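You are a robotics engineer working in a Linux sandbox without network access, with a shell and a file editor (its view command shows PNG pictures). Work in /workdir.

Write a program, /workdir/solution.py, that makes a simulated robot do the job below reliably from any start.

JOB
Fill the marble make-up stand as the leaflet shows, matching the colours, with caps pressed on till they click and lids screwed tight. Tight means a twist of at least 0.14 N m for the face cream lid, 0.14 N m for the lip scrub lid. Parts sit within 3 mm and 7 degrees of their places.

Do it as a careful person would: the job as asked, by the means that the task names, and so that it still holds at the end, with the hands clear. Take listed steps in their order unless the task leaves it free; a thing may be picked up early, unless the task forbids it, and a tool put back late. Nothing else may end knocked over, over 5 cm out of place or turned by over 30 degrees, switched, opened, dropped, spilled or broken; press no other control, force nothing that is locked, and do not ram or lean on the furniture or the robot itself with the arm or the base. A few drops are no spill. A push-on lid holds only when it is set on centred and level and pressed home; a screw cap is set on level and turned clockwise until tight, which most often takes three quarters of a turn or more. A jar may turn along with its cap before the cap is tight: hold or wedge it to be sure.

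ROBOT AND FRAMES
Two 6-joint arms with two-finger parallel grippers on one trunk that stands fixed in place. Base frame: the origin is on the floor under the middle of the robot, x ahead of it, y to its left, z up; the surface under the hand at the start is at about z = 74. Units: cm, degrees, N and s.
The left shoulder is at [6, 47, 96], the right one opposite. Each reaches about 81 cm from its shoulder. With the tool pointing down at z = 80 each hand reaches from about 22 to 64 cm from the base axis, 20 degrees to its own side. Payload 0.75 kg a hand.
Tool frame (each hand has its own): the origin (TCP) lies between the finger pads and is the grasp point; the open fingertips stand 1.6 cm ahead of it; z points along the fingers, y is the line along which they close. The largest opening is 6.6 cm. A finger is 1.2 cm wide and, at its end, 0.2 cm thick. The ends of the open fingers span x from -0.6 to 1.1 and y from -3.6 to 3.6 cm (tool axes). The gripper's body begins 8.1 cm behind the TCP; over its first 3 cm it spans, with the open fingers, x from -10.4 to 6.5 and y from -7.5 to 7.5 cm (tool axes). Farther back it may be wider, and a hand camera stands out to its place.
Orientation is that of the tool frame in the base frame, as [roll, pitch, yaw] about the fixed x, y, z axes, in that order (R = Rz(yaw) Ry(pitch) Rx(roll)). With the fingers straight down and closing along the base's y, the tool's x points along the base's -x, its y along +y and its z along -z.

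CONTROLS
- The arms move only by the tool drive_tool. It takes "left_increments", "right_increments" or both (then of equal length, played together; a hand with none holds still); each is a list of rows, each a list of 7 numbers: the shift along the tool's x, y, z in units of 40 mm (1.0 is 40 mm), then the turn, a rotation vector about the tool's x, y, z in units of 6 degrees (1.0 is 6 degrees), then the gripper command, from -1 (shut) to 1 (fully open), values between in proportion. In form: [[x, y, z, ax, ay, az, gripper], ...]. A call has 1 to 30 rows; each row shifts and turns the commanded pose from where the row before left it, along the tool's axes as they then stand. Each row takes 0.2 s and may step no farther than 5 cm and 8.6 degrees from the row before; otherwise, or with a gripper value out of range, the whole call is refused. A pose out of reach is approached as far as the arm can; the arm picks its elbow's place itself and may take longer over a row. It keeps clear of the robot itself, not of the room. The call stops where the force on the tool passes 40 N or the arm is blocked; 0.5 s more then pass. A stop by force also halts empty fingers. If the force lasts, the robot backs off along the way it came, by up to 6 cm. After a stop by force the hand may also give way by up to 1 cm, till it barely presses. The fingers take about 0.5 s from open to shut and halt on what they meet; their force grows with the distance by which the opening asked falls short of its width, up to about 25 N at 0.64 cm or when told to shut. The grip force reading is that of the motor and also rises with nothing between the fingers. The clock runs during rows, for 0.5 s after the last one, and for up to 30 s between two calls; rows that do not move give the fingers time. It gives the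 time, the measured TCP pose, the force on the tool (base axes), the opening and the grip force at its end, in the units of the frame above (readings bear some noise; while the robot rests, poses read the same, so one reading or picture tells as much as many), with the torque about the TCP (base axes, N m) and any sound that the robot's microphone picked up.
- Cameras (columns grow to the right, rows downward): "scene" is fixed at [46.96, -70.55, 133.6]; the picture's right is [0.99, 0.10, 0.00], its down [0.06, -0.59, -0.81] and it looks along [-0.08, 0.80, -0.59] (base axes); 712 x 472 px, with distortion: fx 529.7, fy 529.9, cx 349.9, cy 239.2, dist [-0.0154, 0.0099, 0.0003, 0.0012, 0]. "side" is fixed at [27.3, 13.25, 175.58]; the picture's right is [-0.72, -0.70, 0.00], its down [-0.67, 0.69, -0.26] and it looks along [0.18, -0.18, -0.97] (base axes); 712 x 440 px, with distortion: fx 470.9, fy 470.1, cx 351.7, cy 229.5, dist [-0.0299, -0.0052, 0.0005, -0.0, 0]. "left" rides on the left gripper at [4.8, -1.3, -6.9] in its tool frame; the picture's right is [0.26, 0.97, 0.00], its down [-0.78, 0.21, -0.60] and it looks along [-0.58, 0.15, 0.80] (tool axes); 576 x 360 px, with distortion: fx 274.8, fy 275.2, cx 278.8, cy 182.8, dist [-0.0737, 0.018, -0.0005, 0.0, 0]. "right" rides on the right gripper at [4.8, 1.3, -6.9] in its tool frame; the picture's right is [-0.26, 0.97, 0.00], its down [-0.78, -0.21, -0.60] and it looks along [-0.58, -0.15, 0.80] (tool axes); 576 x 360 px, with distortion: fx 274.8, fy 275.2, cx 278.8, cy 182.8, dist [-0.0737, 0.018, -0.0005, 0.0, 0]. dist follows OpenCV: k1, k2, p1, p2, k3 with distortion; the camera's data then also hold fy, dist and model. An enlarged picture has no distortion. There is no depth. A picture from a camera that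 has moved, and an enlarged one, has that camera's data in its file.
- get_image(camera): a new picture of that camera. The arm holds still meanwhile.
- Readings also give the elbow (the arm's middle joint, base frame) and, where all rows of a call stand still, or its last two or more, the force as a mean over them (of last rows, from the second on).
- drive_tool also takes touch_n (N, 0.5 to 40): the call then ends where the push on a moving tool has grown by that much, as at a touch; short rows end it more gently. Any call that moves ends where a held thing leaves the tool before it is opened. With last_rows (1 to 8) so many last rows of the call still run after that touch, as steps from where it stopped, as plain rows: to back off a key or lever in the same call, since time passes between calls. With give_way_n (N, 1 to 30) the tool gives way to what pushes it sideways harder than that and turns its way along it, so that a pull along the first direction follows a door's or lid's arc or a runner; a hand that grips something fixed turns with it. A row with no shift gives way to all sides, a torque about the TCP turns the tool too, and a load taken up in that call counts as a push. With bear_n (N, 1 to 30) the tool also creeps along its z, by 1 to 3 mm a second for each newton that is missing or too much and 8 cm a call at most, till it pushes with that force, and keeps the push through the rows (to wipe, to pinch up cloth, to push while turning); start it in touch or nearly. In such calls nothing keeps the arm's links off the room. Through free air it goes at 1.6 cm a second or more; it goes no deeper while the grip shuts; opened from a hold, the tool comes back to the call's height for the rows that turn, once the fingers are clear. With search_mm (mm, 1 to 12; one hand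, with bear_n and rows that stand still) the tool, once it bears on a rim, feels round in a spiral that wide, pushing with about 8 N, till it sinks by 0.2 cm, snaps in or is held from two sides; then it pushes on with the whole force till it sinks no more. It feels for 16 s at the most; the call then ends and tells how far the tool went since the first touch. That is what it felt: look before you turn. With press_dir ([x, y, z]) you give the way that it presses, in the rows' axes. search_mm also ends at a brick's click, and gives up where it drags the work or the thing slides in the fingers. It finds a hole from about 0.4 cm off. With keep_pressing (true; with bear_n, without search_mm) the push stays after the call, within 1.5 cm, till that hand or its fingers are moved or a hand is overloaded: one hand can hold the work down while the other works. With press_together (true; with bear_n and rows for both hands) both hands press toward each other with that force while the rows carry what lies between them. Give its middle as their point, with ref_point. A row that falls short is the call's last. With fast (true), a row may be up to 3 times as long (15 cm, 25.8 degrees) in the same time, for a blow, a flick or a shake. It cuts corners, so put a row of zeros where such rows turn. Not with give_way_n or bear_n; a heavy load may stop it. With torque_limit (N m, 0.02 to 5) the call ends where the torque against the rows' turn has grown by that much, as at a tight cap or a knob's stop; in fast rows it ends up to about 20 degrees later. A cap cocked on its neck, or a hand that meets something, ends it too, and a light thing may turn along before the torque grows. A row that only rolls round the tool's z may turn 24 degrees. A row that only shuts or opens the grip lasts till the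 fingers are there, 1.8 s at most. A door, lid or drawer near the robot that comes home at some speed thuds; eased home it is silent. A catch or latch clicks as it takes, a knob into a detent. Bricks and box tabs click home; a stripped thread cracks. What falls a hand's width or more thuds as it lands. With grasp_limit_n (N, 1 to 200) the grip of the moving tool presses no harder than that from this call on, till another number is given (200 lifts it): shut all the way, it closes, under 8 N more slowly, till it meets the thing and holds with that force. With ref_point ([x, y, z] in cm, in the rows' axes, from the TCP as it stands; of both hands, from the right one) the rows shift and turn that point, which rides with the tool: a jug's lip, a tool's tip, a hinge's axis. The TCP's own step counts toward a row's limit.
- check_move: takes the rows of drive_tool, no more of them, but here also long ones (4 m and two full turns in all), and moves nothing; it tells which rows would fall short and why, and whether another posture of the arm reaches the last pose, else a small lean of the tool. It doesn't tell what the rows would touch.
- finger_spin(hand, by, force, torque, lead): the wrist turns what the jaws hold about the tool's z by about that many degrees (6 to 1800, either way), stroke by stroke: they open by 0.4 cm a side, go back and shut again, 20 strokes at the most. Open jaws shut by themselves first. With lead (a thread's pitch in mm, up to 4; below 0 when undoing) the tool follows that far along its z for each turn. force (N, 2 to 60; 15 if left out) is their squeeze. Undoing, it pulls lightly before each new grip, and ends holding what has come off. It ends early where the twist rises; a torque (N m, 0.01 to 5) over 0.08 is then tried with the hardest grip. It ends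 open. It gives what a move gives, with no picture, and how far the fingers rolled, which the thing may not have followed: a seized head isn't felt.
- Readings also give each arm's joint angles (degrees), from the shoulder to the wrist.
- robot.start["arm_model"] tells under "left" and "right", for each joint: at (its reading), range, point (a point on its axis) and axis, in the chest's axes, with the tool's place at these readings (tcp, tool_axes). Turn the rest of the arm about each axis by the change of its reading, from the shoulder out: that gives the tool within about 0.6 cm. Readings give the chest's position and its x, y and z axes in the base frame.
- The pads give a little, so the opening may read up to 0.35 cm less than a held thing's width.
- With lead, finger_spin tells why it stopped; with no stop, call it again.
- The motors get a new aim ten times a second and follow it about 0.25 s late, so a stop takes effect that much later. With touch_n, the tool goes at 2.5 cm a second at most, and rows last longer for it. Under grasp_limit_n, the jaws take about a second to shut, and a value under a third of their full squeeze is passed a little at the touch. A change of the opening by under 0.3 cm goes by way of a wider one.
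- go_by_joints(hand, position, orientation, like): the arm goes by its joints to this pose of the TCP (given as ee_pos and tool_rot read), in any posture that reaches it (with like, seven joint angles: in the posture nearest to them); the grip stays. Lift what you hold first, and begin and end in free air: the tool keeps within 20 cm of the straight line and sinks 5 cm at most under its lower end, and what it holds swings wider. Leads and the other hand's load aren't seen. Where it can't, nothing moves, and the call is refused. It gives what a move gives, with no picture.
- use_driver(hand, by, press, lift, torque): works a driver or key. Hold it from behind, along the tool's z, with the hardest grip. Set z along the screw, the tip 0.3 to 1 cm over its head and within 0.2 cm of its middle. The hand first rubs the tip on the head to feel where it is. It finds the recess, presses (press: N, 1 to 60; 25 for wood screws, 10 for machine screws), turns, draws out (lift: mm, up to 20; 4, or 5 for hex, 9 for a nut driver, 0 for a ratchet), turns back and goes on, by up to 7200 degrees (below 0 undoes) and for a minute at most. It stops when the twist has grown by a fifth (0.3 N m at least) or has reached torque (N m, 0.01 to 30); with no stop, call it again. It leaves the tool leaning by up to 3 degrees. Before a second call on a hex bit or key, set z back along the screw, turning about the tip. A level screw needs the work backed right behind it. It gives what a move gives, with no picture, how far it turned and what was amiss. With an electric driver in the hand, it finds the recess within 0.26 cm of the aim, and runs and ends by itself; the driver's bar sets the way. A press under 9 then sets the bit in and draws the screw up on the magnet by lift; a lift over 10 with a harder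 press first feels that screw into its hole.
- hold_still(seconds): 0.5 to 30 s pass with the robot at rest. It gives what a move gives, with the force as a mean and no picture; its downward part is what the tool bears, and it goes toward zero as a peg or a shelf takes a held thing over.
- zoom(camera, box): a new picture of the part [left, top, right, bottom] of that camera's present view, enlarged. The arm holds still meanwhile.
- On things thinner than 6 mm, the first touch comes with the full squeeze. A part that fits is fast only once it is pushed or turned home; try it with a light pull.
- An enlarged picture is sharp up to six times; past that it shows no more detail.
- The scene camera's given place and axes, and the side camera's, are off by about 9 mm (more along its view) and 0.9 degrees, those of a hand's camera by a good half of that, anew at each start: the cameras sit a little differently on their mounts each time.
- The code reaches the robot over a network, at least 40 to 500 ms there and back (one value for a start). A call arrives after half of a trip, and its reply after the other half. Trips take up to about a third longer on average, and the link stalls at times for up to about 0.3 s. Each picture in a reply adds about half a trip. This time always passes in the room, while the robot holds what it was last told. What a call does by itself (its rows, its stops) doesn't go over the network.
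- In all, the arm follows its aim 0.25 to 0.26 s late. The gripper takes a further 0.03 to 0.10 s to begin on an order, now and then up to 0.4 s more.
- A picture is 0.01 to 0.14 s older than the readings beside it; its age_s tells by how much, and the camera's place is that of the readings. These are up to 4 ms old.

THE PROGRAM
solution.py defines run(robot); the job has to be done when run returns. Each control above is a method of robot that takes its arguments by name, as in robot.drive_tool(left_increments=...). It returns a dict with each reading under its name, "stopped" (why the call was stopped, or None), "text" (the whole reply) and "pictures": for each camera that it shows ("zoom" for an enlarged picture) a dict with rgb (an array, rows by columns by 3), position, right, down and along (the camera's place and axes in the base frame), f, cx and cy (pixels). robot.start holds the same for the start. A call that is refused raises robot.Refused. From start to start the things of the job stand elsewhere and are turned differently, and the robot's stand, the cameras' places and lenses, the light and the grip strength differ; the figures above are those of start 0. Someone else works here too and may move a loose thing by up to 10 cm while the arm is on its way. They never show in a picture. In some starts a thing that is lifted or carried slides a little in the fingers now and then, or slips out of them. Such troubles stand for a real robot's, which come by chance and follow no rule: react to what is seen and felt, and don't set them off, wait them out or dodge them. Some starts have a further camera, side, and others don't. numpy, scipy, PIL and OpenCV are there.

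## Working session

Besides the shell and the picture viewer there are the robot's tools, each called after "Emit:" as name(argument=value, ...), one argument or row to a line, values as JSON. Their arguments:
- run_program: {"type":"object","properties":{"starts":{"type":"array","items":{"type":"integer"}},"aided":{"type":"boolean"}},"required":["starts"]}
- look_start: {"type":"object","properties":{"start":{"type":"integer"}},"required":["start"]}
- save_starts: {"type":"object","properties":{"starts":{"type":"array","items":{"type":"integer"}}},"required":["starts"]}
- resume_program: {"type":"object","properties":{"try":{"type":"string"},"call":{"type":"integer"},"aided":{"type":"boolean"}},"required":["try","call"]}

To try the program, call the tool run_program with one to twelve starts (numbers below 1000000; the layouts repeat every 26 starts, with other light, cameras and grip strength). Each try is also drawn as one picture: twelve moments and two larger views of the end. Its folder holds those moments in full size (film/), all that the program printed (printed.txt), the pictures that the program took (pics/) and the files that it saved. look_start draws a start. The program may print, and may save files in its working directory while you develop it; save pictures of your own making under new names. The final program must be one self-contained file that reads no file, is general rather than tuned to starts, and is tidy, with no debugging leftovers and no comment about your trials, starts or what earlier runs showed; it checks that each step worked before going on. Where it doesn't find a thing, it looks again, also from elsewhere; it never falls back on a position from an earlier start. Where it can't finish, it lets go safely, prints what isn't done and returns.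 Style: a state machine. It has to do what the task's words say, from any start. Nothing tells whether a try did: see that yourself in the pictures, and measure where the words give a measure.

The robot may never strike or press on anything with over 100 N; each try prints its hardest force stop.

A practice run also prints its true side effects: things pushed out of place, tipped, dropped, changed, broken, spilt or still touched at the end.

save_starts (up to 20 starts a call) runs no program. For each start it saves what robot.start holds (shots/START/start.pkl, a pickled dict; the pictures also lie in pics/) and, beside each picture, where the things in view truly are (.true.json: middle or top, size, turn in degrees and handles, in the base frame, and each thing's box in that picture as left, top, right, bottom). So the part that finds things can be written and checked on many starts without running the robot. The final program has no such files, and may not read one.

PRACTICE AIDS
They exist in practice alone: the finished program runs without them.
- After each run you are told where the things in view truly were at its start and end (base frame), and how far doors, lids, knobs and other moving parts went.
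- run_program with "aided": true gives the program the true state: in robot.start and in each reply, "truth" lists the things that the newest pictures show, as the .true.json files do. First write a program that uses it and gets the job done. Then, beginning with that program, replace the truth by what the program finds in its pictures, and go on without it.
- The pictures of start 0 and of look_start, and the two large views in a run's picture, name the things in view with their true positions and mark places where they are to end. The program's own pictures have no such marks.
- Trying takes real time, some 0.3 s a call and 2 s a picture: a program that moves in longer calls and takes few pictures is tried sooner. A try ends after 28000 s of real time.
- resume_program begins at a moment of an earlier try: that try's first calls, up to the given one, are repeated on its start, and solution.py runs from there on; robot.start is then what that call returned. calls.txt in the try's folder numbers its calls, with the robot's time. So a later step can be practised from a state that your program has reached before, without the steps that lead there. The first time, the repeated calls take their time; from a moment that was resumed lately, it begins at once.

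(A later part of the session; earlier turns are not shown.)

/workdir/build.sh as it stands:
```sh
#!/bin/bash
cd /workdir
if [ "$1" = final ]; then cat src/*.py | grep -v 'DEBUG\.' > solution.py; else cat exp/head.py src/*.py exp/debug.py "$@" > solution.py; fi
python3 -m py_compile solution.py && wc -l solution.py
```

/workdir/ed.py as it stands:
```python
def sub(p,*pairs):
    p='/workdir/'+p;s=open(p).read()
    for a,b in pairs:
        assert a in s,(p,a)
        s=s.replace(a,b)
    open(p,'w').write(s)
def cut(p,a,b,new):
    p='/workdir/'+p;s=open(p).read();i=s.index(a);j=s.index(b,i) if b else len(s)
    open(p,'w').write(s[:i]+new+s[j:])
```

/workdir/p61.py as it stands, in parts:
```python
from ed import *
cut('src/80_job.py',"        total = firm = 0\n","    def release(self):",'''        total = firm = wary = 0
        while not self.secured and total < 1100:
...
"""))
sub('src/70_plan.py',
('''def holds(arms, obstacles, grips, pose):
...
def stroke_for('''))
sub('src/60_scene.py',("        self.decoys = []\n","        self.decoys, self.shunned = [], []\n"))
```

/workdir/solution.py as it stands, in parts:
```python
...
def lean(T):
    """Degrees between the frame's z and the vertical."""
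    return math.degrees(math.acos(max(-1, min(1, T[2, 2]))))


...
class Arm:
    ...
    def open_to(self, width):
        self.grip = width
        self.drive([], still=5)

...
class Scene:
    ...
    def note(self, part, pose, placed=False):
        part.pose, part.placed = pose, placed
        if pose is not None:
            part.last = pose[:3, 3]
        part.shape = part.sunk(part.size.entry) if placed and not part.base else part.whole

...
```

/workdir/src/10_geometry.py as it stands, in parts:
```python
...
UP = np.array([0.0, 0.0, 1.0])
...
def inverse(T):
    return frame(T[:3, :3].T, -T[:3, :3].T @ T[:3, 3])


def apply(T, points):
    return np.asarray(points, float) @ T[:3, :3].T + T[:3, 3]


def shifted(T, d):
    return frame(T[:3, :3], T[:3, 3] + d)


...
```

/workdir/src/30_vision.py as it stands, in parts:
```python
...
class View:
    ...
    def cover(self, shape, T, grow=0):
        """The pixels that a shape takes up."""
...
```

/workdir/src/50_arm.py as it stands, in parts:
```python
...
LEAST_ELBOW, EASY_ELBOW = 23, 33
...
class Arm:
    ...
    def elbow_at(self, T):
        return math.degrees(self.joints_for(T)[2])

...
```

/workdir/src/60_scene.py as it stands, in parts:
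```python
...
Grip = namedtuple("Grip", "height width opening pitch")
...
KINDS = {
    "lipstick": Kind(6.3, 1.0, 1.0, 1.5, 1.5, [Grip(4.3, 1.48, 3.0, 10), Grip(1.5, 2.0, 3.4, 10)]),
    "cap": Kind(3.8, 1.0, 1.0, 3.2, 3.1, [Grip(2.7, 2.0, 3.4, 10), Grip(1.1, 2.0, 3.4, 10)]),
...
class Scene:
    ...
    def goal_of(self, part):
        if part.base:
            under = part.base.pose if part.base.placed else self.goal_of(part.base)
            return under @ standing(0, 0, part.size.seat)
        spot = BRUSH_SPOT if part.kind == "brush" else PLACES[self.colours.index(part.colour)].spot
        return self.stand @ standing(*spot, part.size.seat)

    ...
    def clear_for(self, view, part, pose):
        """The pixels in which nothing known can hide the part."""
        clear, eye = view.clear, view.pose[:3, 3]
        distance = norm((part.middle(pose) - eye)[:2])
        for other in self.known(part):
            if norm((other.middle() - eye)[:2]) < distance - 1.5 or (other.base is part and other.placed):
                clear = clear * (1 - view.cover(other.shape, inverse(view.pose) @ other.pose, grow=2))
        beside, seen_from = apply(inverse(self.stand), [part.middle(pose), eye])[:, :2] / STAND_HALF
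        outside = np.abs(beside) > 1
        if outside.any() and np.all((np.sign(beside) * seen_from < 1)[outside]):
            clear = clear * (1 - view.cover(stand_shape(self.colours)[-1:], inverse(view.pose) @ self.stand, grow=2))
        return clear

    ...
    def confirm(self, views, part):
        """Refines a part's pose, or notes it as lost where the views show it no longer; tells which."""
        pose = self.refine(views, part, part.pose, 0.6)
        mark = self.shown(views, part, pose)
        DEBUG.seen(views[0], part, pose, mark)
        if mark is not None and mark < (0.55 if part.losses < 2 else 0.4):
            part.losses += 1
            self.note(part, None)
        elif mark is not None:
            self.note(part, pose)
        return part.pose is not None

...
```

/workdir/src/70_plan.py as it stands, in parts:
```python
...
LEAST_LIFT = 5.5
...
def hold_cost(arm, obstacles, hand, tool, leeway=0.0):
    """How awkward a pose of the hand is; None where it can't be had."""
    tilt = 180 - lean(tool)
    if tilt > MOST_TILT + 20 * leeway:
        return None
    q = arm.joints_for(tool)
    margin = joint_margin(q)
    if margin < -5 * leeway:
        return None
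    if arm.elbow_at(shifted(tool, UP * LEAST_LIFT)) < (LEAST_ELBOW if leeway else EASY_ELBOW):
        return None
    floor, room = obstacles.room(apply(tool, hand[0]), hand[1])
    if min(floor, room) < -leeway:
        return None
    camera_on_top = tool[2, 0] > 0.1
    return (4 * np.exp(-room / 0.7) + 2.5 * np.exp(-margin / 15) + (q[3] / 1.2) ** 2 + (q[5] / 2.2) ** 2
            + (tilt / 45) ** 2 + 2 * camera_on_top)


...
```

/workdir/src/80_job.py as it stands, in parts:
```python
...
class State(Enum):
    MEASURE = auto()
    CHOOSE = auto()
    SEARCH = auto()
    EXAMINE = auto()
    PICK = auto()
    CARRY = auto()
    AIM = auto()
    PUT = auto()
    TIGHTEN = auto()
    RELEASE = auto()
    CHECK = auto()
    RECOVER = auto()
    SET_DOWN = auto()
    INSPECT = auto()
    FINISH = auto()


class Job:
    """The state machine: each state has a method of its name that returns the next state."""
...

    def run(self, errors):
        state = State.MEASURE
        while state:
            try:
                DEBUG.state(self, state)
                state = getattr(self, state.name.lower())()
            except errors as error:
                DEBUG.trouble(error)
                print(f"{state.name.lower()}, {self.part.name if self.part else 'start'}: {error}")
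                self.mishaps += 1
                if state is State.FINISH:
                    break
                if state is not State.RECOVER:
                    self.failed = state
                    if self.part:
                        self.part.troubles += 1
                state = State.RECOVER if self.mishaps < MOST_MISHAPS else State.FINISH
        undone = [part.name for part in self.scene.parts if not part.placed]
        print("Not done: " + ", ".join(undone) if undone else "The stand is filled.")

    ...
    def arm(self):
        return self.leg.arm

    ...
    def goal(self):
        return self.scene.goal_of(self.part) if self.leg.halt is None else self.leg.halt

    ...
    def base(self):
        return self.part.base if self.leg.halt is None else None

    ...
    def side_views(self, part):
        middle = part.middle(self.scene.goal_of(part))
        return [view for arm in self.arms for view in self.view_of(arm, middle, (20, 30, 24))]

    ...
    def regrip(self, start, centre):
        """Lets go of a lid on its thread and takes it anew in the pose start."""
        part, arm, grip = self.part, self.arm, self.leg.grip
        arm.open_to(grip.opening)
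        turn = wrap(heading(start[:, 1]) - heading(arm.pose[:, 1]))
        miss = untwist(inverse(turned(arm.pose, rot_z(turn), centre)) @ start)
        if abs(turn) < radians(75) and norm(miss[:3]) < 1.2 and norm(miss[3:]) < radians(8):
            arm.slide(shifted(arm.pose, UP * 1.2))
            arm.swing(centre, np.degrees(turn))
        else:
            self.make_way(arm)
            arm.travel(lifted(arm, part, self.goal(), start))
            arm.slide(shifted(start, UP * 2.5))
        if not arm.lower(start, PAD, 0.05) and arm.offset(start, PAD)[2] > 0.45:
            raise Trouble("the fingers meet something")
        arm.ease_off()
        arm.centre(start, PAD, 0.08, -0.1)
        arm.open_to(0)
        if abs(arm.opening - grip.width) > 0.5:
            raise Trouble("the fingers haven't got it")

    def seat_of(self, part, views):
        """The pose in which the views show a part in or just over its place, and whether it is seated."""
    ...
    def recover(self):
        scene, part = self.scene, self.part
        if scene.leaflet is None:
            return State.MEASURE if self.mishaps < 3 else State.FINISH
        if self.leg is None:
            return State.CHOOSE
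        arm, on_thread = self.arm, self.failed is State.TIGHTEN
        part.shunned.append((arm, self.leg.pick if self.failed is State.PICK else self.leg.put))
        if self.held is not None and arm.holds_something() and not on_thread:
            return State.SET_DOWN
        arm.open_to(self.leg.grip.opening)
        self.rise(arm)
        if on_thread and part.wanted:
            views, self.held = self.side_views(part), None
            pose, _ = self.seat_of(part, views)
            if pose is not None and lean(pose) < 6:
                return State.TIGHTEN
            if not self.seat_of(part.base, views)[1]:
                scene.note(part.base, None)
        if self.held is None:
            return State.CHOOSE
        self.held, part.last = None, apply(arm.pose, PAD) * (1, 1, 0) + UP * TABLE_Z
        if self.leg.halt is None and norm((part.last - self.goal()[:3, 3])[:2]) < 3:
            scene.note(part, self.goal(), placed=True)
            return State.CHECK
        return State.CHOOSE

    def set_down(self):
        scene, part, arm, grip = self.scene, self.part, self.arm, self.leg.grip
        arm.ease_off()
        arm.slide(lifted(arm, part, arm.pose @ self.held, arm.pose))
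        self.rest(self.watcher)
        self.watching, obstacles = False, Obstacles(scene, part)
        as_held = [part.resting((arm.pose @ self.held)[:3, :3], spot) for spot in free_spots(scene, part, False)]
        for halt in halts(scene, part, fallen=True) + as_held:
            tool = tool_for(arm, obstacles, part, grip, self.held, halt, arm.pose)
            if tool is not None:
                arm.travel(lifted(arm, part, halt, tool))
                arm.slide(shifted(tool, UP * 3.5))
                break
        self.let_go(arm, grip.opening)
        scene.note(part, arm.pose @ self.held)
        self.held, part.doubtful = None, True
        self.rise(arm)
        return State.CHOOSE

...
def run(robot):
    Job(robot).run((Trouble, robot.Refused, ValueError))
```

```bash
cd /workdir && echo "### 52"; grep -B8 -A3 "haven't got it" runs/020_start52/printed.txt | cut -c1-220; echo "### 58";  grep -B14 -A3 "force on the tool" runs/020_start58/printed.txt | cut -c1-220 | head -24; echo "### 59"; grep -B4 -A1 "brown cap: it is no" runs/020_start59/printed.txt | cut -c1-220; grep -B6 -A3 "pick, yellow pot: " runs/020_start59/printed.txt | cut -c1-220; echo "### 64"; grep -B14 -A24 "put, orange lipstick: " runs/020_start64/printed.txt | cut -c1-220
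```

```text
### 52
    gate [-0.3  0.6  3.3] op 1.32 push 2.2 TRUE [34.5, 2.6, 77.3] foot 74.2 tilt 0 yaw -161.0 
    down [ 0.5 -0.7  1.3] op 1.32 push 7.7 TRUE [34.6, 2.5, 77.1] foot 74.0 tilt 0 yaw -161.0 
    away  op 2.99 push -5.5 TRUE [34.5, 2.6, 77.2] foot 74.0 tilt 0 yaw -161.0 
== t=543.6 real=684 cpu=78 mem=343 PICK purple lipstick at [34.5  3.  74. ] lean 0 right cost 4.7 tilt 35 grip 4.3 halt None
    seen None [-1.   1.5  0. ] d24
    seen 0.86 [-0.9  2.2  0.2] d25
    seen 0.88 [-0.1 -2.   1.6] d26
    shut  op 1.83 push 1.7 TRUE [34.4, 2.7, 77.2] foot 74.0 tilt 0 yaw -160.0 
!!  pick, purple lipstick: the fingers haven't got it
== 591.9 RECOVER purple lipstick TRUE [34.4, 2.7, 77.2] foot 74.0 tilt 0 yaw -160.0
== 596.1 SEARCH purple lipstick TRUE [34.4, 2.7, 77.2] foot 74.0 tilt 0 yaw -160.0
    found purple lipstick 0.71 [34.4  3.1 77.2] lean 0 err 0.40 TRUE [34.4, 2.7, 77.2] foot 74.0 tilt 0 yaw -160.0
### 58
    held stand [-2.1  0.6] slip [ 2.1  0.  -0.7] [0.1 0.1 1. ] 110/112 59/59 159/163 56/56 lean 1.0 err [-0.  -0.5  1.8] truetilt 1 d28
    held stand [-2.2  0.4] slip [-0.3  0.   0.5] [-0.   0.3  0.3] 49/49 58/58 57/57 69/69 lean 0.5 err [ 0.5 -0.7  1. ] truetilt 1 d29
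    gate [-0.3  0.1  2.7] op 1.26 push 3.0 TRUE [35.0, 3.1, 77.3] foot 74.2 tilt 0 yaw -115.0 
    down [-0.1  0.   0.8] op 1.26 push 8.7 TRUE [35.0, 3.0, 77.1] foot 74.0 tilt 0 yaw -116.0 
    away  op 3.0 push -5.4 TRUE [35.0, 3.0, 77.2] foot 74.0 tilt 0 yaw -116.0 
== t=665.7 real=842 cpu=92 mem=348 PICK purple lipstick at [34.5  3.  74. ] lean 0 right cost 4.4 tilt 30 grip 4.3 halt None
    seen None [ 0.5 -0.4 -0. ] d30
    seen 0.87 [-0.   0.8 -0. ] d31
    seen 0.89 [ 0.1 -1.5  1.4] d32
    shut  op 1.32 push 3.6 TRUE [35.0, 3.1, 77.2] foot 74.0 tilt 1 yaw -116.0 
    held stand [-2.   0.9] slip [ 0.2 -0.1  0.2] [ 0.  -0.7 -0.1] 29/29 75/78 160/160 57/64 lean 3.6 err [ 0.5 -0.6  0.1] truetilt 3 d33
    held stand [-1.   0.9] slip [ 0.2 -0.   0. ] [0.1 0.5 0.4] 109/109 75/77 211/211 63/66 lean 0.1 err [1.1 0.  1. ] truetilt 0 d34
    gate [ 0.1  0.5 32.3] op 1.32 push 3.1 TRUE [58.3, -0.1, 81.9] foot 78.8 tilt 0 yaw -175.0 
    down [ 1.5  0.5 12.7] op 1.32 push 8.1 TRUE [58.5, 0.0, 80.0] foot 76.9 tilt 0 yaw -175.0 
    ~~ 755.2 STOP stopped in row 4 (right hand): the force on the tool passed its limit at 40 N (the readings are from after the stop); the commanded pose is now the measured one op 1.32 tcp [58.6  0.4 86.4] 
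!!  put, purple lipstick: stopped in row 4 (right hand): the force on the tool passed its limit at 40 N (the readings are from after the stop); the commanded pose is now the measured one
== 755.2 RECOVER purple lipstick TRUE [58.9, 0.3, 84.9] foot 81.7 tilt 2 yaw -175.0
== 755.2 SET_DOWN purple lipstick TRUE [58.9, 0.3, 84.9] foot 81.7 tilt 2 yaw -175.0
== 789.3 EXAMINE purple lipstick TRUE [38.1, 0.3, 77.2] foot 74.0 tilt 0 yaw -175.0
### 59
== t=1330.8 real=1649 cpu=133 mem=348 PICK brown cap at [ 42.5 -14.1  74.1] lean 0 right cost 6.4 tilt 45 grip 2.7 halt None
    seen None [0. 0. 0.] d71
    seen 0.7 [-0.1 -2.2 -0.5] d72
    seen 0.5 [-0.4  2.7 -2. ] d73
!!  pick, brown cap: it is no longer there
== 1370.2 RECOVER brown cap TRUE [42.6, -14.4, 75.9] foot 74.0 tilt 0 yaw -122.0
--
== t=1449.9 real=1765 cpu=140 mem=348 PICK brown cap at [ 42.6 -14.1  74. ] lean 0 right cost 6.5 tilt 45 grip 2.7 halt None
    seen None [0. 0. 0.] d76
    seen 0.81 [-0.9  0.8 -0.4] d77
    seen 0.53 [-0.  -0.7 -0.5] d78
!!  pick, brown cap: it is no longer there
== 1475.8 RECOVER brown cap TRUE [42.6, -14.4, 75.9] foot 74.0 tilt 0 yaw -122.0
== t=1819.3 real=2153 cpu=161 mem=348 PICK yellow pot at [63.4 28.  73.9] lean 0 left cost 9.7 tilt 20 grip 2.6 halt (array([37.5,  0. , 74. ]), 0)
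    seen 0.9 [-0.3  0.5  0.3] d98
    seen 0.9 [-0.9  0.1  0.4] d99
    seen 0.91 [-0.2  0.1 -0.3] d100
    shut  op 4.09 push 2.5 TRUE [63.6, 27.7, 75.9] foot 74.0 tilt 0 yaw -125.0 
    ~~ 1858.8 STOP stopped in row 12 (left hand): the held thing left the tool; the commanded pose is now the measured one op 0.0 tcp [63.2 28.2 87.1] 
!!  pick, yellow pot: stopped in row 12 (left hand): the held thing left the tool; the commanded pose is now the measured one
== 1858.8 RECOVER yellow pot TRUE [62.7, 28.6, 75.8] foot 74.0 tilt 0 yaw -121.0
== 1860.9 SEARCH yellow pot TRUE [62.7, 28.6, 75.8] foot 74.0 tilt 0 yaw -121.0
    found yellow pot 0.71 [62.5 29.1 75.8] lean 0 err 0.51 TRUE [62.7, 28.6, 75.8] foot 74.0 tilt 0 yaw -121.0
--
== t=1915.3 real=2230 cpu=170 mem=348 PICK yellow pot at [62.5 29.  73.9] lean 0 left cost 10.4 tilt 20 grip 2.6 halt (array([37.5,  0. , 74. ]), 0)
    seen 0.9 [-0.   0.2  0.5] d102
    seen 0.91 [-0.6  0.3  0.4] d103
    seen 0.91 [-0.4 -0.1 -0.1] d104
    shut  op 4.09 push 3.8 TRUE [62.7, 28.7, 75.9] foot 74.0 tilt 0 yaw -121.0 
    ~~ 1954.6 STOP stopped in row 12 (left hand): the held thing left the tool; the commanded pose is now the measured one op 0.0 tcp [62.4 29.3 87.5] 
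!!  pick, yellow pot: stopped in row 12 (left hand): the held thing left the tool; the commanded pose is now the measured one
== 1954.6 RECOVER yellow pot TRUE [60.9, 29.6, 75.8] foot 74.0 tilt 0 yaw -83.0
== 1956.5 SEARCH yellow pot TRUE [60.9, 29.6, 75.8] foot 74.0 tilt 0 yaw -83.0
    found yellow pot 0.73 [60.7 30.  75.9] lean 0 err 0.44 TRUE [60.9, 29.6, 75.8] foot 74.0 tilt 0 yaw -83.0
### 64
    gate [ 0.8 -1.3 16.5] op 1.29 push 1.7 TRUE [60.7, 14.6, 80.3] foot 77.1 tilt 1 yaw -108.0 
    down [ 1.3 -0.6  0.3] op 1.29 push 8.1 TRUE [60.7, 14.7, 78.6] foot 75.5 tilt 0 yaw -108.0 
    away  op 2.99 push -4.6 TRUE [60.7, 14.7, 78.7] foot 75.5 tilt 0 yaw -109.0 
    seat 0.83 [-0.6  0.9  1. ] lean 1.6 d6
== t=309.0 real=366 cpu=43 mem=348 PICK orange lipstick at [59.9 39.5 74.1] lean 0 left cost 5.0 tilt 25 grip 4.3 halt None
    seen None [ 0. -1. -0.] d7
    seen 0.83 [ 0.7 -1.1 -0.6] d8
    seen 0.86 [-0.7  1.   1. ] d9
    ~~ 351.1 PICK MOVED orange lipstick [60.6, 40.5, 77.2] -> [61.1, 39.7, 77.2] tilt 0 yaw -97.0 
    shut  op 1.22 push 1.7 TRUE [61.1, 39.7, 77.1] foot 74.0 tilt 0 yaw -98.0 
    held stand [ 0.1 -0.3] slip [-8.4 -0.1  3.8] [-0.2 -0.   0.6] 10/10 45/53 160/168 58/60 lean 1.9 err [ 2.2 -2.   0.4] truetilt 2 d10
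    held stand [0.2 0.2] slip [ 0.7 -0.4 -0.5] [ 0.2 -0.4  1.2] 106/106 47/53 211/211 67/69 lean 0.8 err [ 0.6 -1.   1.1] truetilt 1 d11
    gate [ 0.4  0.1 17.7] op 1.22 push 1.2 TRUE [60.2, 9.8, 80.4] foot 77.2 tilt 1 yaw -59.0 
    ~~ 398.8 STOP stopped in row 1 (left hand): the held thing left the tool; the commanded pose is now the measured one op 0.0 tcp [57.8  9.  80.9] 
!!  put, orange lipstick: stopped in row 1 (left hand): the held thing left the tool; the commanded pose is now the measured one
== 398.8 RECOVER orange lipstick TRUE [60.8, 9.6, 79.4] foot 76.0 tilt 14 yaw -90.0
    seat 0.5 [-0.6 -0.8 -1.7] lean 7.6 d12
    seat 0.57 [ 0.6  4.5 15.7] lean 3.9 d13
!!  check, orange lipstick: it isn't seated
== 424.4 RECOVER orange lipstick TRUE [60.8, 9.6, 79.4] foot 76.0 tilt 14 yaw -90.0
== t=426.9 real=517 cpu=58 mem=348 PICK orange lipstick at [59.5  8.5 77.1] lean 4 left cost 7.2 tilt 29 grip 4.3 halt None
    seen 0.61 [-1.8  2.7 -0.1] d14
    seen 0.68 [-0.8  1.  -0. ] d15
    seen 0.72 [-1.8  0.6 -1.5] d16
    ~~ 476.8 PICK MOVED orange lipstick [60.8, 9.6, 79.4] -> [60.1, 9.7, 78.7] tilt 0 yaw -97.0 
    shut  op 0.99 push 3.7 TRUE [60.1, 9.7, 78.7] foot 75.5 tilt 0 yaw -97.0 
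    held stand [-0.5  0.1] slip [ 2.3  0.  14.1] [-2.  -1.4  6. ] 91/92 57/64 207/207 59/63 lean 4.5 err [ 1.3 -1.4  0.5] truetilt 5 d17
    held stand [-0.1 -0.2] slip [ 0.5 -0.3 -0.1] [-0.1 -0.5  0.8] 133/155 61/63 261/261 73/74 lean 1.0 err [ 1.7 -0.2  0.5] truetilt 1 d18
    gate [-2.8  1.2 16. ] op 0.98 push 0.8 TRUE [59.8, 9.8, 80.2] foot 77.1 tilt 0 yaw -101.0 
    down [ 2.2 -2.6  0.4] op 0.99 push 8.5 TRUE [60.2, 9.6, 78.7] foot 75.5 tilt 2 yaw -99.0 
    away  op 3.02 push -4.7 TRUE [60.1, 9.7, 78.7] foot 75.5 tilt 0 yaw -99.0 
    seat 0.83 [-0.   0.6  1.2] lean 0.7 d19
== t=519.0 real=633 cpu=70 mem=348 PICK pink lipstick at [55. 23. 74.] lean 0 left cost 6.3 tilt 35 grip 4.3 halt None
    seen None [0. 0. 0.] d20
    seen 0.85 [ 0.  -0.5 -0. ] d21
    seen 0.9 [-0.2  0.6  0.4] d22
    shut  op 1.31 push 3.0 TRUE [55.8, 24.0, 77.2] foot 74.0 tilt 1 yaw -53.0 
    held stand [1.2 0.2] slip [0.7 0.2 0.1] [ 0.1  0.2 -0.4] 0/0 74/86 204/205 63/65 lean 0.5 err [ 1.3 -0.7 -0.4] truetilt 0 d23
    held stand [-0.1 -0.2] slip [-0.1 -0.1 -0. ] [ 0.2  0.4 -0.6] 68/68 77/85 233/237 71/71 lean 0.7 err [ 1.3 -0.4 -0.9] truetilt 1 d24
```

```bash
cd /workdir && python3 - <<'E'
import cv2,glob,numpy as np
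def g(s,n): return cv2.imread(glob.glob(f'runs/020_start{s}/d{n:03d}_*')[0])
rows=[g(59,123),g(62,105),np.hstack([g(64,8),g(64,9)]),g(64,10)]
w=max(r.shape[1] for r in rows)
rows=[cv2.copyMakeBorder(r,0,0,0,w-r.shape[1],0) for r in rows]
im=np.vstack(rows);print(im.shape);cv2.imwrite('pics/a.png',cv2.resize(im,None,fx=.8,fy=.8,interpolation=cv2.INTER_AREA))
E
grep -n "" runs/020_start64/calls.txt | awk '$2>340 && $2<360' | head -30
```

```text
(1432, 1152, 3)
152:152 340.5 s drive_tool
153:153 341.6 s drive_tool
154:154 342.7 s drive_tool
155:155 343.9 s drive_tool
156:156 345.0 s drive_tool
157:157 346.2 s drive_tool
158:158 347.3 s drive_tool
159:159 348.7 s drive_tool
160:160 348.9 s zoom
161:161 351.1 s drive_tool
162:162 353.2 s drive_tool
163:163 356.2 s drive_tool
```

View /workdir/pics/a.png

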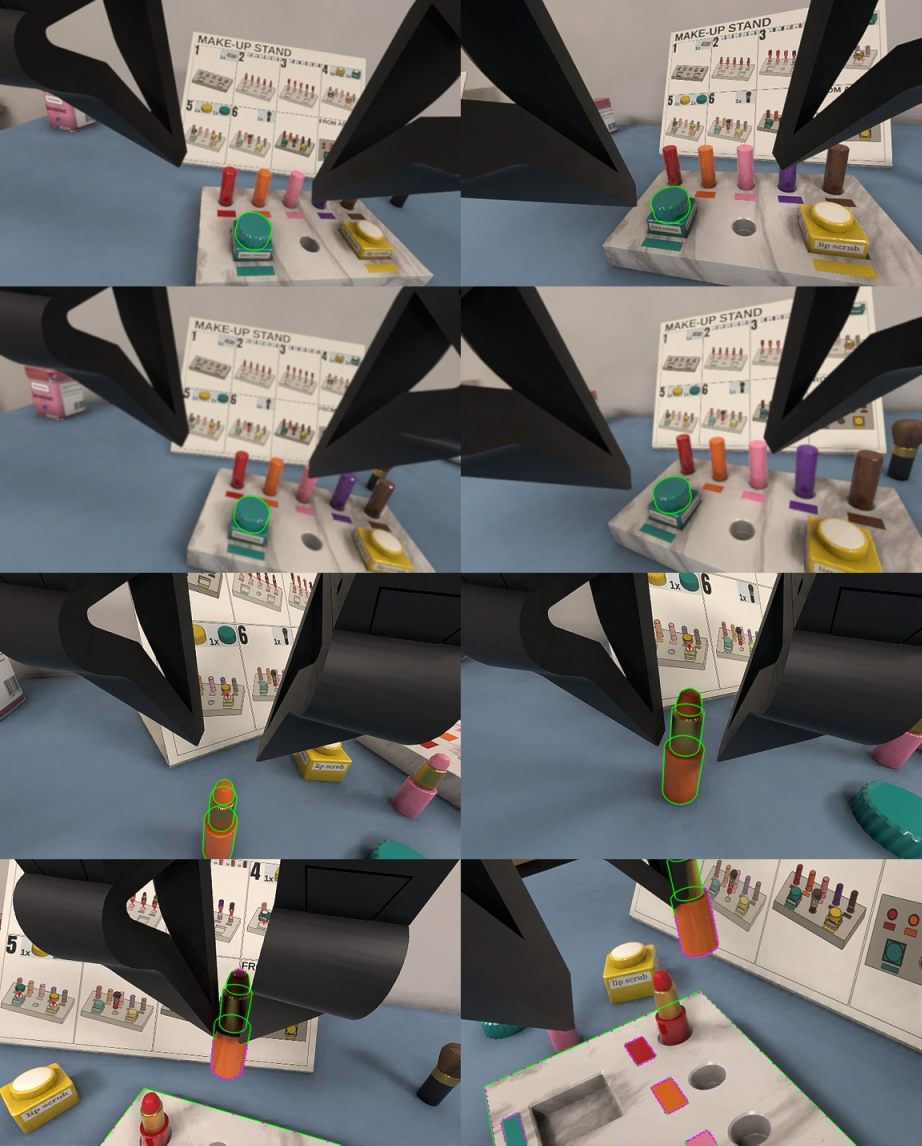

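```bash
cd /workdir && cat > an53.py <<'E'
import re,glob,sys,numpy as np,collections
np.set_printoptions(precision=2,suppress=True,linewidth=200)
S=collections.defaultdict(list)
for f in glob.glob(f'runs/{sys.argv[1]}_start*/printed.txt'):
    kind=None;n=0
    for l in open(f):
        m=re.match(r'== t=.* PICK (.*?) at .* cost ([\d.]+) tilt (-?\d+).* halt (\S+)',l)
        if m: kind=m[1].split()[-1];n=0;home=m[4]=='None';S[kind,'cost'].append(float(m[2]));S[kind,'tilt'].append(float(m[3]));continue
        if l.startswith('=='): kind=None
        if l.strip().startswith('final'):
            w=l.split()
            if w[-1]!='None': S[w[-2],'final'].append(float(w[-1]))
        if not kind: continue
        v=re.findall(r'-?\d+\.?\d*',l);w=l.split()
        if not w: continue
        if w[0]=='seen':
            n+=1
            if w[1]!='None': S[kind,f'seen{n}'].append(float(v[0]));S[kind,f'seen{n}z'].append(float(v[3]));S[kind,f'seen{n}xy'].append(np.hypot(float(v[1]),float(v[2])))
        if w[0]=='seat' and w[1]!='None':
            S[kind,'seat'].append(float(v[0]));S[kind,'seatxy'].append(np.hypot(float(v[1]),float(v[2])));S[kind,'seatz'].append(float(v[3]));S[kind,'seatlean'].append(float(v[4]))
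        if w[0]=='shut': S[kind,'op'].append(float(v[0]))
        if w[0] in('gate','down','pressed') and home: S[kind,w[0]+'z'].append(float(v[2]));S[kind,w[0]+'push'].append(float(v[4]))
for k in sorted(S): print(f'{k[0]:9}{k[1]:12}',len(S[k]),np.percentile(S[k],(0,5,25,50,75,95,100)))
E
python3 an53.py 020
```

```text
brush    cost         12 [3.5  3.61 4.35 5.35 6.4  8.07 8.9 ]
brush    downpush     13 [6.8 6.8 7.  7.1 7.8 8.1 8.4]
brush    downz        13 [-1.3  -1.3  -0.6  -0.2   0.2  14.54 14.6 ]
brush    final        10 [0.71 0.72 0.73 0.73 0.74 0.75 0.75]
brush    gatepush     13 [0.6  0.6  1.1  2.1  2.5  3.44 3.5 ]
brush    gatez        13 [15.8  15.8  16.1  17.2  19.2  19.68 19.8 ]
brush    op           12 [3.06 3.07 3.09 3.1  3.11 3.12 3.12]
brush    seat         10 [0.77 0.77 0.8  0.81 0.82 0.82 0.82]
brush    seatlean     10 [0.2  0.42 0.83 1.   1.23 2.48 2.8 ]
brush    seatxy       10 [0.42 0.51 1.02 1.13 1.57 2.39 2.72]
brush    seatz        10 [-0.4  -0.31  0.03  0.35  0.6   0.65  0.7 ]
brush    seen1        1 [0.77 0.77 0.77 0.77 0.77 0.77 0.77]
brush    seen1xy      1 [1.2 1.2 1.2 1.2 1.2 1.2 1.2]
brush    seen1z       1 [0.1 0.1 0.1 0.1 0.1 0.1 0.1]
brush    seen2        11 [0.69 0.71 0.76 0.79 0.81 0.86 0.89]
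brush    seen2xy      11 [0.51 0.52 0.62 0.9  1.3  1.37 1.39]
brush    seen2z       11 [-1.1  -1.   -0.6  -0.1  -0.1   0.05  0.1 ]
brush    seen3        12 [0.64 0.65 0.7  0.76 0.8  0.85 0.86]
brush    seen3xy      12 [0.22 0.27 1.11 2.97 5.6  7.06 7.24]
brush    seen3z       12 [-0.3  -0.19  0.33  1.2   1.92  2.29  2.4 ]
brush    tilt         12 [15.   17.75 35.   40.   45.   49.5  55.  ]
cap      cost         75 [1.9  2.07 3.45 5.2  6.15 7.8  8.7 ]
cap      downpush     56 [6.6  6.67 7.   7.5  8.1  9.15 9.9 ]
cap      downz        56 [-1.1  -0.5   0.38  0.6   0.8  18.32 19.3 ]
cap      final        50 [0.71 0.72 0.79 0.81 0.82 0.84 0.85]
cap      gatepush     56 [-1.9  -0.9   0.65  1.75  2.4   3.15  4.1 ]
cap      gatez        56 [28.3  30.5  32.27 33.45 34.2  35.4  37.9 ]
cap      op           69 [1.81 1.83 1.85 1.87 1.89 1.9  1.91]
cap      pressedpush  56 [ 5.9   7.    8.2   9.9  10.8  11.75 12.9 ]
cap      pressedz     56 [-1.8  -1.2  -0.8  -0.5  -0.2  18.32 19.3 ]
cap      seat         54 [0.72 0.75 0.81 0.83 0.84 0.86 0.86]
cap      seatlean     54 [0.2  0.89 3.05 4.45 5.17 6.03 6.2 ]
cap      seatxy       54 [0.54 0.94 1.55 2.11 2.33 2.75 2.87]
cap      seatz        54 [-0.8  -0.7  -0.18  0.2   0.57  1.    1.4 ]
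cap      seen1        40 [0.75 0.77 0.87 0.88 0.9  0.95 0.97]
cap      seen1xy      40 [0.   0.2  0.39 0.6  2.06 4.16 4.7 ]
cap      seen1z       40 [-0.3 -0.1 -0.1 -0.1  0.   0.   0.1]
cap      seen2        75 [0.   0.34 0.83 0.9  0.92 0.95 0.96]
cap      seen2xy      75 [0.   0.07 0.34 0.57 0.88 2.3  3.22]
cap      seen2z       75 [-1.2  -0.76 -0.3   0.    0.45  1.2   1.8 ]
cap      seen3        71 [0.5  0.6  0.79 0.86 0.89 0.91 0.93]
cap      seen3xy      71 [0.   0.14 0.22 0.41 0.62 1.1  2.73]
cap      seen3z       71 [-2.2  -0.6  -0.1   0.2   0.45  0.8   1.1 ]
cap      tilt         75 [ 0.   5.  15.  25.  30.  41.5 50. ]
lid      cost         20 [1.2  1.3  1.4  1.85 2.7  3.14 3.9 ]
lid      downpush     20 [ 6.6   6.7   7.62  8.3   9.43 10.27 11.6 ]
lid      downz        20 [2.1  2.2  2.3  2.55 2.85 3.41 3.6 ]
lid      final        18 [0.75 0.76 0.77 0.79 0.79 0.8  0.8 ]
lid      gatepush     20 [1.5 1.6 2.1 2.5 3.1 3.4 3.4]
lid      gatez        20 [ 8.6   8.79  9.88 10.8  11.43 11.81 11.9 ]
lid      op           20 [3.71 3.72 3.73 3.79 3.81 3.82 3.83]
lid      seat         20 [0.76 0.77 0.77 0.79 0.81 0.83 0.83]
lid      seatlean     20 [2.4  3.16 3.4  4.3  5.17 6.21 6.3 ]
lid      seatxy       20 [0.1  0.22 0.44 0.82 1.15 1.3  1.32]
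lid      seatz        20 [-3.1  -2.62 -2.5  -2.15 -1.7  -1.29 -1.2 ]
lid      seen1        16 [0.92 0.93 0.94 0.94 0.96 0.96 0.96]
lid      seen1xy      16 [0.14 0.19 0.3  0.46 0.6  0.89 1.08]
lid      seen1z       16 [-1.   -0.77 -0.4  -0.3  -0.1   0.    0.  ]
lid      seen2        20 [0.95 0.95 0.96 0.96 0.97 0.98 0.98]
lid      seen2xy      20 [0.22 0.31 0.41 0.67 0.84 1.41 1.44]
lid      seen2z       20 [-1.2  -1.2  -0.85 -0.35 -0.1   0.01  0.2 ]
lid      seen3        20 [0.96 0.96 0.96 0.97 0.98 0.98 0.98]
lid      seen3xy      20 [0.1  0.1  0.14 0.22 0.34 0.51 0.63]
lid      seen3z       20 [-0.2  -0.2   0.08  0.2   0.33  0.5   0.5 ]
lid      tilt         20 [10.   10.   10.   17.5  25.   25.25 30.  ]
lipstick cost         69 [1.7  1.94 3.3  5.   5.8  7.12 9.6 ]
lipstick downpush     61 [ 6.6  6.6  7.   7.8  8.6 10.3 11.6]
lipstick downz        61 [-1.2 -1.  -0.4 -0.1  0.2 12.7 14.1]
lipstick gatepush     62 [-0.8   0.11  0.72  1.4   2.5   3.39  3.6 ]
lipstick gatez        62 [12.8  13.92 15.9  16.95 18.05 19.4  32.3 ]
lipstick op           69 [0.99 1.26 1.28 1.3  1.31 1.32 1.83]
lipstick seat         51 [0.76 0.77 0.82 0.83 0.84 0.85 0.87]
lipstick seatlean     51 [0.1  0.3  0.75 1.2  1.55 2.05 2.4 ]
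lipstick seatxy       51 [0.2  0.41 0.74 1.08 1.39 1.68 1.8 ]
lipstick seatz        51 [-0.2   0.25  0.6   1.    1.4   1.9   3.3 ]
lipstick seen1        35 [0.61 0.64 0.66 0.69 0.71 0.76 0.77]
lipstick seen1xy      35 [0.14 0.18 0.22 0.5  0.96 3.51 4.24]
lipstick seen1z       35 [-0.2 -0.1 -0.1  0.  -0.   0.1  0.2]
lipstick seen2        68 [0.68 0.71 0.76 0.8  0.85 0.87 0.88]
lipstick seen2xy      68 [0.1  0.2  0.35 0.51 1.07 2.42 4.4 ]
lipstick seen2z       68 [-1.   -0.7  -0.5  -0.15  0.2   0.5   0.5 ]
lipstick seen3        69 [0.68 0.75 0.8  0.84 0.87 0.89 0.9 ]
lipstick seen3xy      69 [0.   0.1  0.22 0.45 0.9  1.87 7.08]
lipstick seen3z       69 [-1.5  -0.76 -0.1   0.3   0.7   1.46  2.2 ]
lipstick tilt         69 [ 0.  0. 10. 25. 30. 40. 50.]
pot      cost         36 [ 1.4   1.5   1.77  4.85  6.03  9.88 12.5 ]
pot      downpush     20 [6.6  6.79 7.25 7.75 8.8  9.52 9.9 ]
pot      downz        20 [-1.1  -1.   -0.8  -0.7  -0.47  8.72  9.1 ]
pot      final        17 [0.5  0.54 0.58 0.6  0.67 0.72 0.75]
pot      gatepush     20 [-0.1  -0.1   0.75  1.75  2.    2.61  2.8 ]
pot      gatez        20 [12.   12.   13.88 14.55 15.5  16.11 16.3 ]
pot      op           35 [4.08 4.09 4.1  4.11 4.13 4.14 4.14]
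pot      seat         20 [0.82 0.83 0.86 0.88 0.89 0.9  0.91]
pot      seatlean     20 [0.4  0.4  0.57 0.6  0.62 0.7  0.7 ]
pot      seatxy       20 [0.   0.13 0.54 0.77 1.05 1.61 2.14]
pot      seatz        20 [-0.5  -0.31 -0.12  0.2   0.53  1.01  1.1 ]
pot      seen1        22 [0.81 0.82 0.87 0.9  0.91 0.93 0.93]
pot      seen1xy      22 [0.   0.21 0.53 1.59 2.85 4.22 4.66]
pot      seen1z       22 [-0.2  -0.2   0.1   0.4   0.57  0.9   1.  ]
pot      seen2        36 [0.02 0.88 0.91 0.91 0.91 0.92 0.92]
pot      seen2xy      36 [0.   0.18 0.48 0.7  0.82 1.35 1.77]
pot      seen2z       36 [-0.6  -0.43  0.1   0.4   0.6   1.35  1.5 ]
pot      seen3        35 [0.88 0.89 0.9  0.9  0.91 0.91 0.92]
pot      seen3xy      35 [0.1  0.13 0.22 0.36 0.55 1.38 1.57]
pot      seen3z       35 [-1.3  -0.63 -0.15  0.1   0.3   0.83  1.2 ]
pot      tilt         36 [-5. 10. 15. 20. 25. 35. 40.]
```

```bash
cd /workdir && grep -h -B1 "no longer there" runs/0{17,18,20}_start*/printed.txt | grep seen | awk '{print $2}' | sort -n | tr '\n' ' '; cat > p62.py <<'E'
from ed import *
sub('src/60_scene.py',
("Grip(4.3, 1.48, 3.0, 10)","Grip(4.5, 1.48, 3.0, 10)"),
("mark < (0.55 if part.losses < 2 else 0.4)","mark < (0.5 if part.losses < 2 else 0.4)"),
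("""        beside, seen_from = apply(""","""        if part.base and part.base.placed and norm((pose - self.goal_of(part))[:3, 3]) < 1:
            # A cap or lid can't be told from its base of the same colour.
            under = view.cover(part.base.shape, inverse(view.pose) @ part.base.pose, grow=3)
            clear = clear * (1 - under * (1 - view.cover(part.shape, inverse(view.pose) @ pose)))
        beside, seen_from = apply("""))
sub('src/70_plan.py',
("""    if arm.elbow_at(shifted(tool, UP * LEAST_LIFT)) < (LEAST_ELBOW if leeway else EASY_ELBOW):
        return None
""","""    elbow = arm.elbow_at(shifted(tool, UP * LEAST_LIFT))
    if elbow < (LEAST_ELBOW if leeway else EASY_ELBOW):
        return None
"""),
("""    return (4 * np.exp(-room / 0.7) + 2.5 * np.exp(-margin / 15) + (q[3] / 1.2) ** 2 + (q[5] / 2.2) ** 2
            + (tilt / 45) ** 2 + 2 * camera_on_top)""","""    return (4 * np.exp(-room / 0.7) + 2.5 * np.exp(-margin / 15) + 1.5 * np.exp((EASY_ELBOW - elbow) / 7)
            + (q[3] / 1.2) ** 2 + (q[5] / 2.2) ** 2 + (tilt / 45) ** 2 + 2 * camera_on_top)"""))
E
python3 p62.py; (python3 an40.py 0 1 2 3 4 5 6 > /tmp/a1.txt &  python3 an40.py 7 8 9 10 11 12 > /tmp/a2.txt; wait); cat /tmp/a1.txt /tmp/a2.txt
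```

```text
0.0 0.0 0.0 0.01 0.01 0.02 0.04 0.37 0.5 0.51 0.53 
Still running in the background as job /tmp/bash_jobs.1000/f914de8f4f81 (pid 1234).
```

```bash
cat /tmp/a1.txt /tmp/a2.txt; uptime; ps aux --sort=-%cpu | head -5 | cut -c1-150
```

```text
0 redlip:l10(2) oralip:l20(4) pinlip:l25(6) purlip:l5>34,3 purlip:r35(5) brolip:l-0>34,3 brolip:r30(3) redcap:r20>38,0 redcap:l20(2) oracap:r5>34,-3 oracap:l20(4) pincap:r-0>34,-3 pincap:l25(5) purcap:r40(7) brocap:r30(4) yelpot:l30(6) brobru:r15>45,-20 teapot:r30>34,3 teapot:l10(2) tealid:l15(1) yellid:r20(3) brobru:r35(4) UNDONE [] 130
1 redlip:l15(3) oralip:l20(5) pinlip:l30(6) purlip:l10>34,3 purlip:r40(5) brolip:l-0>34,3 brolip:r30(3) redcap:r15>38,0 redcap:l20(2) oracap:r5>34,-3 oracap:l20(4) pincap:l40(7) purcap:r35(7) brocap:r30(4) teapot:r20>38,0 teapot:l15(2) yelpot:l30(5) tealid:l15(1) yellid:r20(3) brobru:r40(4) UNDONE [] 111
2 redlip:l20(3) oralip:l30(5) pinlip:r40(5) purlip:l5>38,4 purlip:r25(3) brolip:l5>38,4 brolip:r25(2) redcap:r10>36,0 redcap:l25(3) oracap:l35(5) pincap:r35(6) purcap:r25(4) brocap:r20(2) teapot:r25>38,4 teapot:l15(2) yelpot:l25(4) tealid:l10(1) yellid:r25(3) brobru:r55(9) UNDONE [] 106
3 redlip:l15(3) oralip:l25(5) pinlip:l35(7) brolip:l20>38,0 brolip:r40(5) purlip:l50(10) redcap:r10>38,0 redcap:l20(2) oracap:l35(6) pincap:r5>34,-3 pincap:l30(7) brocap:r40(5) purcap:r50(11) teapot:r20>38,0 teapot:l15(2) yelpot:l15>34,3 yelpot:r30(6) tealid:l30(4) yellid:r25(3) brobru:r45(5) UNDONE [] 118
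4 redlip:l20(3) oralip:l25(6) pinlip:l35(6) purlip:l10>38,4 purlip:r25(3) brolip:l5>38,4 brolip:r25(2) redcap:r5>36,0 redcap:l25(3) oracap:l35(5) pincap:r35(7) purcap:r25(4) brocap:r20(2) teapot:r25>38,4 teapot:l15(2) yelpot:l30(4) tealid:l15(1) yellid:r25(3) brobru:r50(7) UNDONE [] 82
7 redlip:l15(2) oralip:l20(5) pinlip:l30(7) brolip:l5>40,3 brolip:r45(6) purlip:l50(10) redcap:r10>38,0 redcap:l20(2) oracap:l30(6) pincap:r10>38,0 pincap:l30(6) brocap:r45(7) purcap:l40(9) teapot:r25>38,0 teapot:l15(2) yelpot:l20>38,0 yelpot:r40(7) tealid:l10(1) yellid:r30(4) brobru:r45(6) UNDONE [] 107
8 redlip:l20(4) oralip:l30(6) pinlip:l35(7) purlip:l-0>34,3 purlip:r40(6) brolip:l10>34,3 brolip:r30(4) redcap:l35(4) oracap:r10>34,-3 oracap:l30(5) pincap:r-0>34,-3 pincap:l35(6) purcap:r40(8) brocap:r35(5) teapot:r20>38,0 teapot:l15(2) yelpot:l30(5) tealid:l25(2) yellid:r25(3) brobru:r40(5) UNDONE [] 105
9 redlip:l15(2) oralip:l25(5) pinlip:l30(5) purlip:l35(6) brolip:l40(7) redcap:r15>34,3 redcap:l20(3) oracap:l30(5) pincap:r5>33,-2 pincap:l25(5) purcap:r30(5) brocap:r25(3) teapot:r20>34,3 teapot:l15(1) yelpot:l20(2) tealid:l15(1) yellid:r30(3) brobru:r40(4) UNDONE [] 68
10 redlip:l25(4) oralip:l35(7) pinlip:l40(8) purlip:l5>40,6 purlip:r45(7) brolip:l-0>40,6 brolip:r35(4) redcap:r20>36,4 redcap:l25(4) oracap:l35(6) pincap:l50(9) brocap:r35(5) purcap:r45(11) teapot:r25>38,0 teapot:l20(2) yelpot:l35(6) tealid:l15(2) yellid:r30(4) brobru:r50(6) UNDONE [] 136
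11 redlip:l20(3) oralip:l30(6) pinlip:l40(7) purlip:l5>36,8 purlip:r40(5) brolip:l-0>36,8 brolip:r30(4) redcap:r20>34,3 redcap:l25(3) oracap:l35(6) purcap:r40(8) brocap:r30(4) pincap:r10>34,-3 pincap:l35(7) yelpot:l35(6) brobru:r40>38,16 teapot:r30>34,3 teapot:l15(2) tealid:l10(2) yellid:r25(3) brobru:l20(2) UNDONE [] 159
 04:58:39 up 10:15,  0 users,  load average: 2.03, 1.78, 1.21
USER       PID %CPU %MEM    VSZ   RSS TTY      STAT START   TIME COMMAND
root         1  0.8  0.3  69196 14400 ?        S<Ll Dec21   5:04 /process_api --firecracker-init --addr 0.0.0.0:2024 --max-ws-buffer-size 32768 --bloc
```

```bash
cd /workdir && kill -- -$(cat /tmp/bash_jobs.1000/f914de8f4f81/pid) 2>/dev/null; cat > p63.py <<'E'
from ed import *
sub('src/80_job.py',
("""        arm.open_to(0)
        if abs(arm.opening - grip.width) > 0.5:
""","""        arm.open_to(0)
        self.held = inverse(arm.pose) @ self.goal()
        if abs(arm.opening - grip.width) > 0.5:
"""),
("""            views, self.held = self.side_views(part), None
            pose, _ = self.seat_of(part, views)
            if pose is not None and lean(pose) < 6:
                return State.TIGHTEN
            if not self.seat_of(part.base, views)[1]:
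                scene.note(part.base, None)
        if self.held is None:
""","""            return State.REVISIT
        if self.held is None:
"""),
("""    def set_down(self):""","""    def revisit(self):
        views = self.side_views(self.part)
        pose, _ = self.seat_of(self.part, views)
        if pose is not None and lean(pose) < 6:
            return State.TIGHTEN
        if not self.seat_of(self.part.base, views)[1]:
            self.scene.note(self.part.base, None)
        return State.CHOOSE

    def set_down(self):"""),
("    RECOVER = auto()\n","    RECOVER = auto()\n    REVISIT = auto()\n"),
("    def run(self, errors):","    def run(self):"),
("            except errors as error:\n","            except Exception as error:      # whatever went wrong, the hands must end safe\n"),
("Job(robot).run((Trouble, robot.Refused, ValueError))","Job(robot).run()"))
E
python3 p63.py; ./build.sh final; awk 'length>120{print FILENAME":"FNR": "length}' src/*.py; python3 -m pyflakes solution.py 2>&1 | head; python3 -m pycodestyle --max-line-length=120 solution.py 2>&1 | head; grep -n "DEBUG" src/*.py | cut -c1-130
```

```text
2178 solution.py
src/50_arm.py:154: 124
src/50_arm.py:186: 125
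python3.13: No module named pyflakes
python3.13: No module named pycodestyle
src/60_scene.py:277:        DEBUG.keep(self, views)
src/60_scene.py:287:                DEBUG.found(self, part, mark)
src/60_scene.py:311:        DEBUG.studied(self, views, part, pose, mark(pose), mark(poses[0]))
src/60_scene.py:318:        DEBUG.seen(views[0], part, pose, mark)
src/60_scene.py:344:        DEBUG.end(self, view, part, pose, uv, spreads)
src/60_scene.py:362:        DEBUG.updated(view, self, gone, marks)
src/65_sighting.py:47:        DEBUG.held(self, items)
src/80_job.py:54:                DEBUG.state(self, state)
src/80_job.py:57:                DEBUG.trouble(error)
src/80_job.py:253:        DEBUG.seat(views, part, pose, mark, off)
src/80_job.py:371:        DEBUG.hand(self, "shut")
src/80_job.py:410:        DEBUG.hand(self, "gate")
src/80_job.py:414:        DEBUG.hand(self, "down")
src/80_job.py:420:            DEBUG.hand(self, "pressed")
src/80_job.py:451:            DEBUG.turn(self, total)
src/80_job.py:470:        DEBUG.hand(self, "away")
src/80_job.py:546:            DEBUG.say("final", part.name, mark)
```

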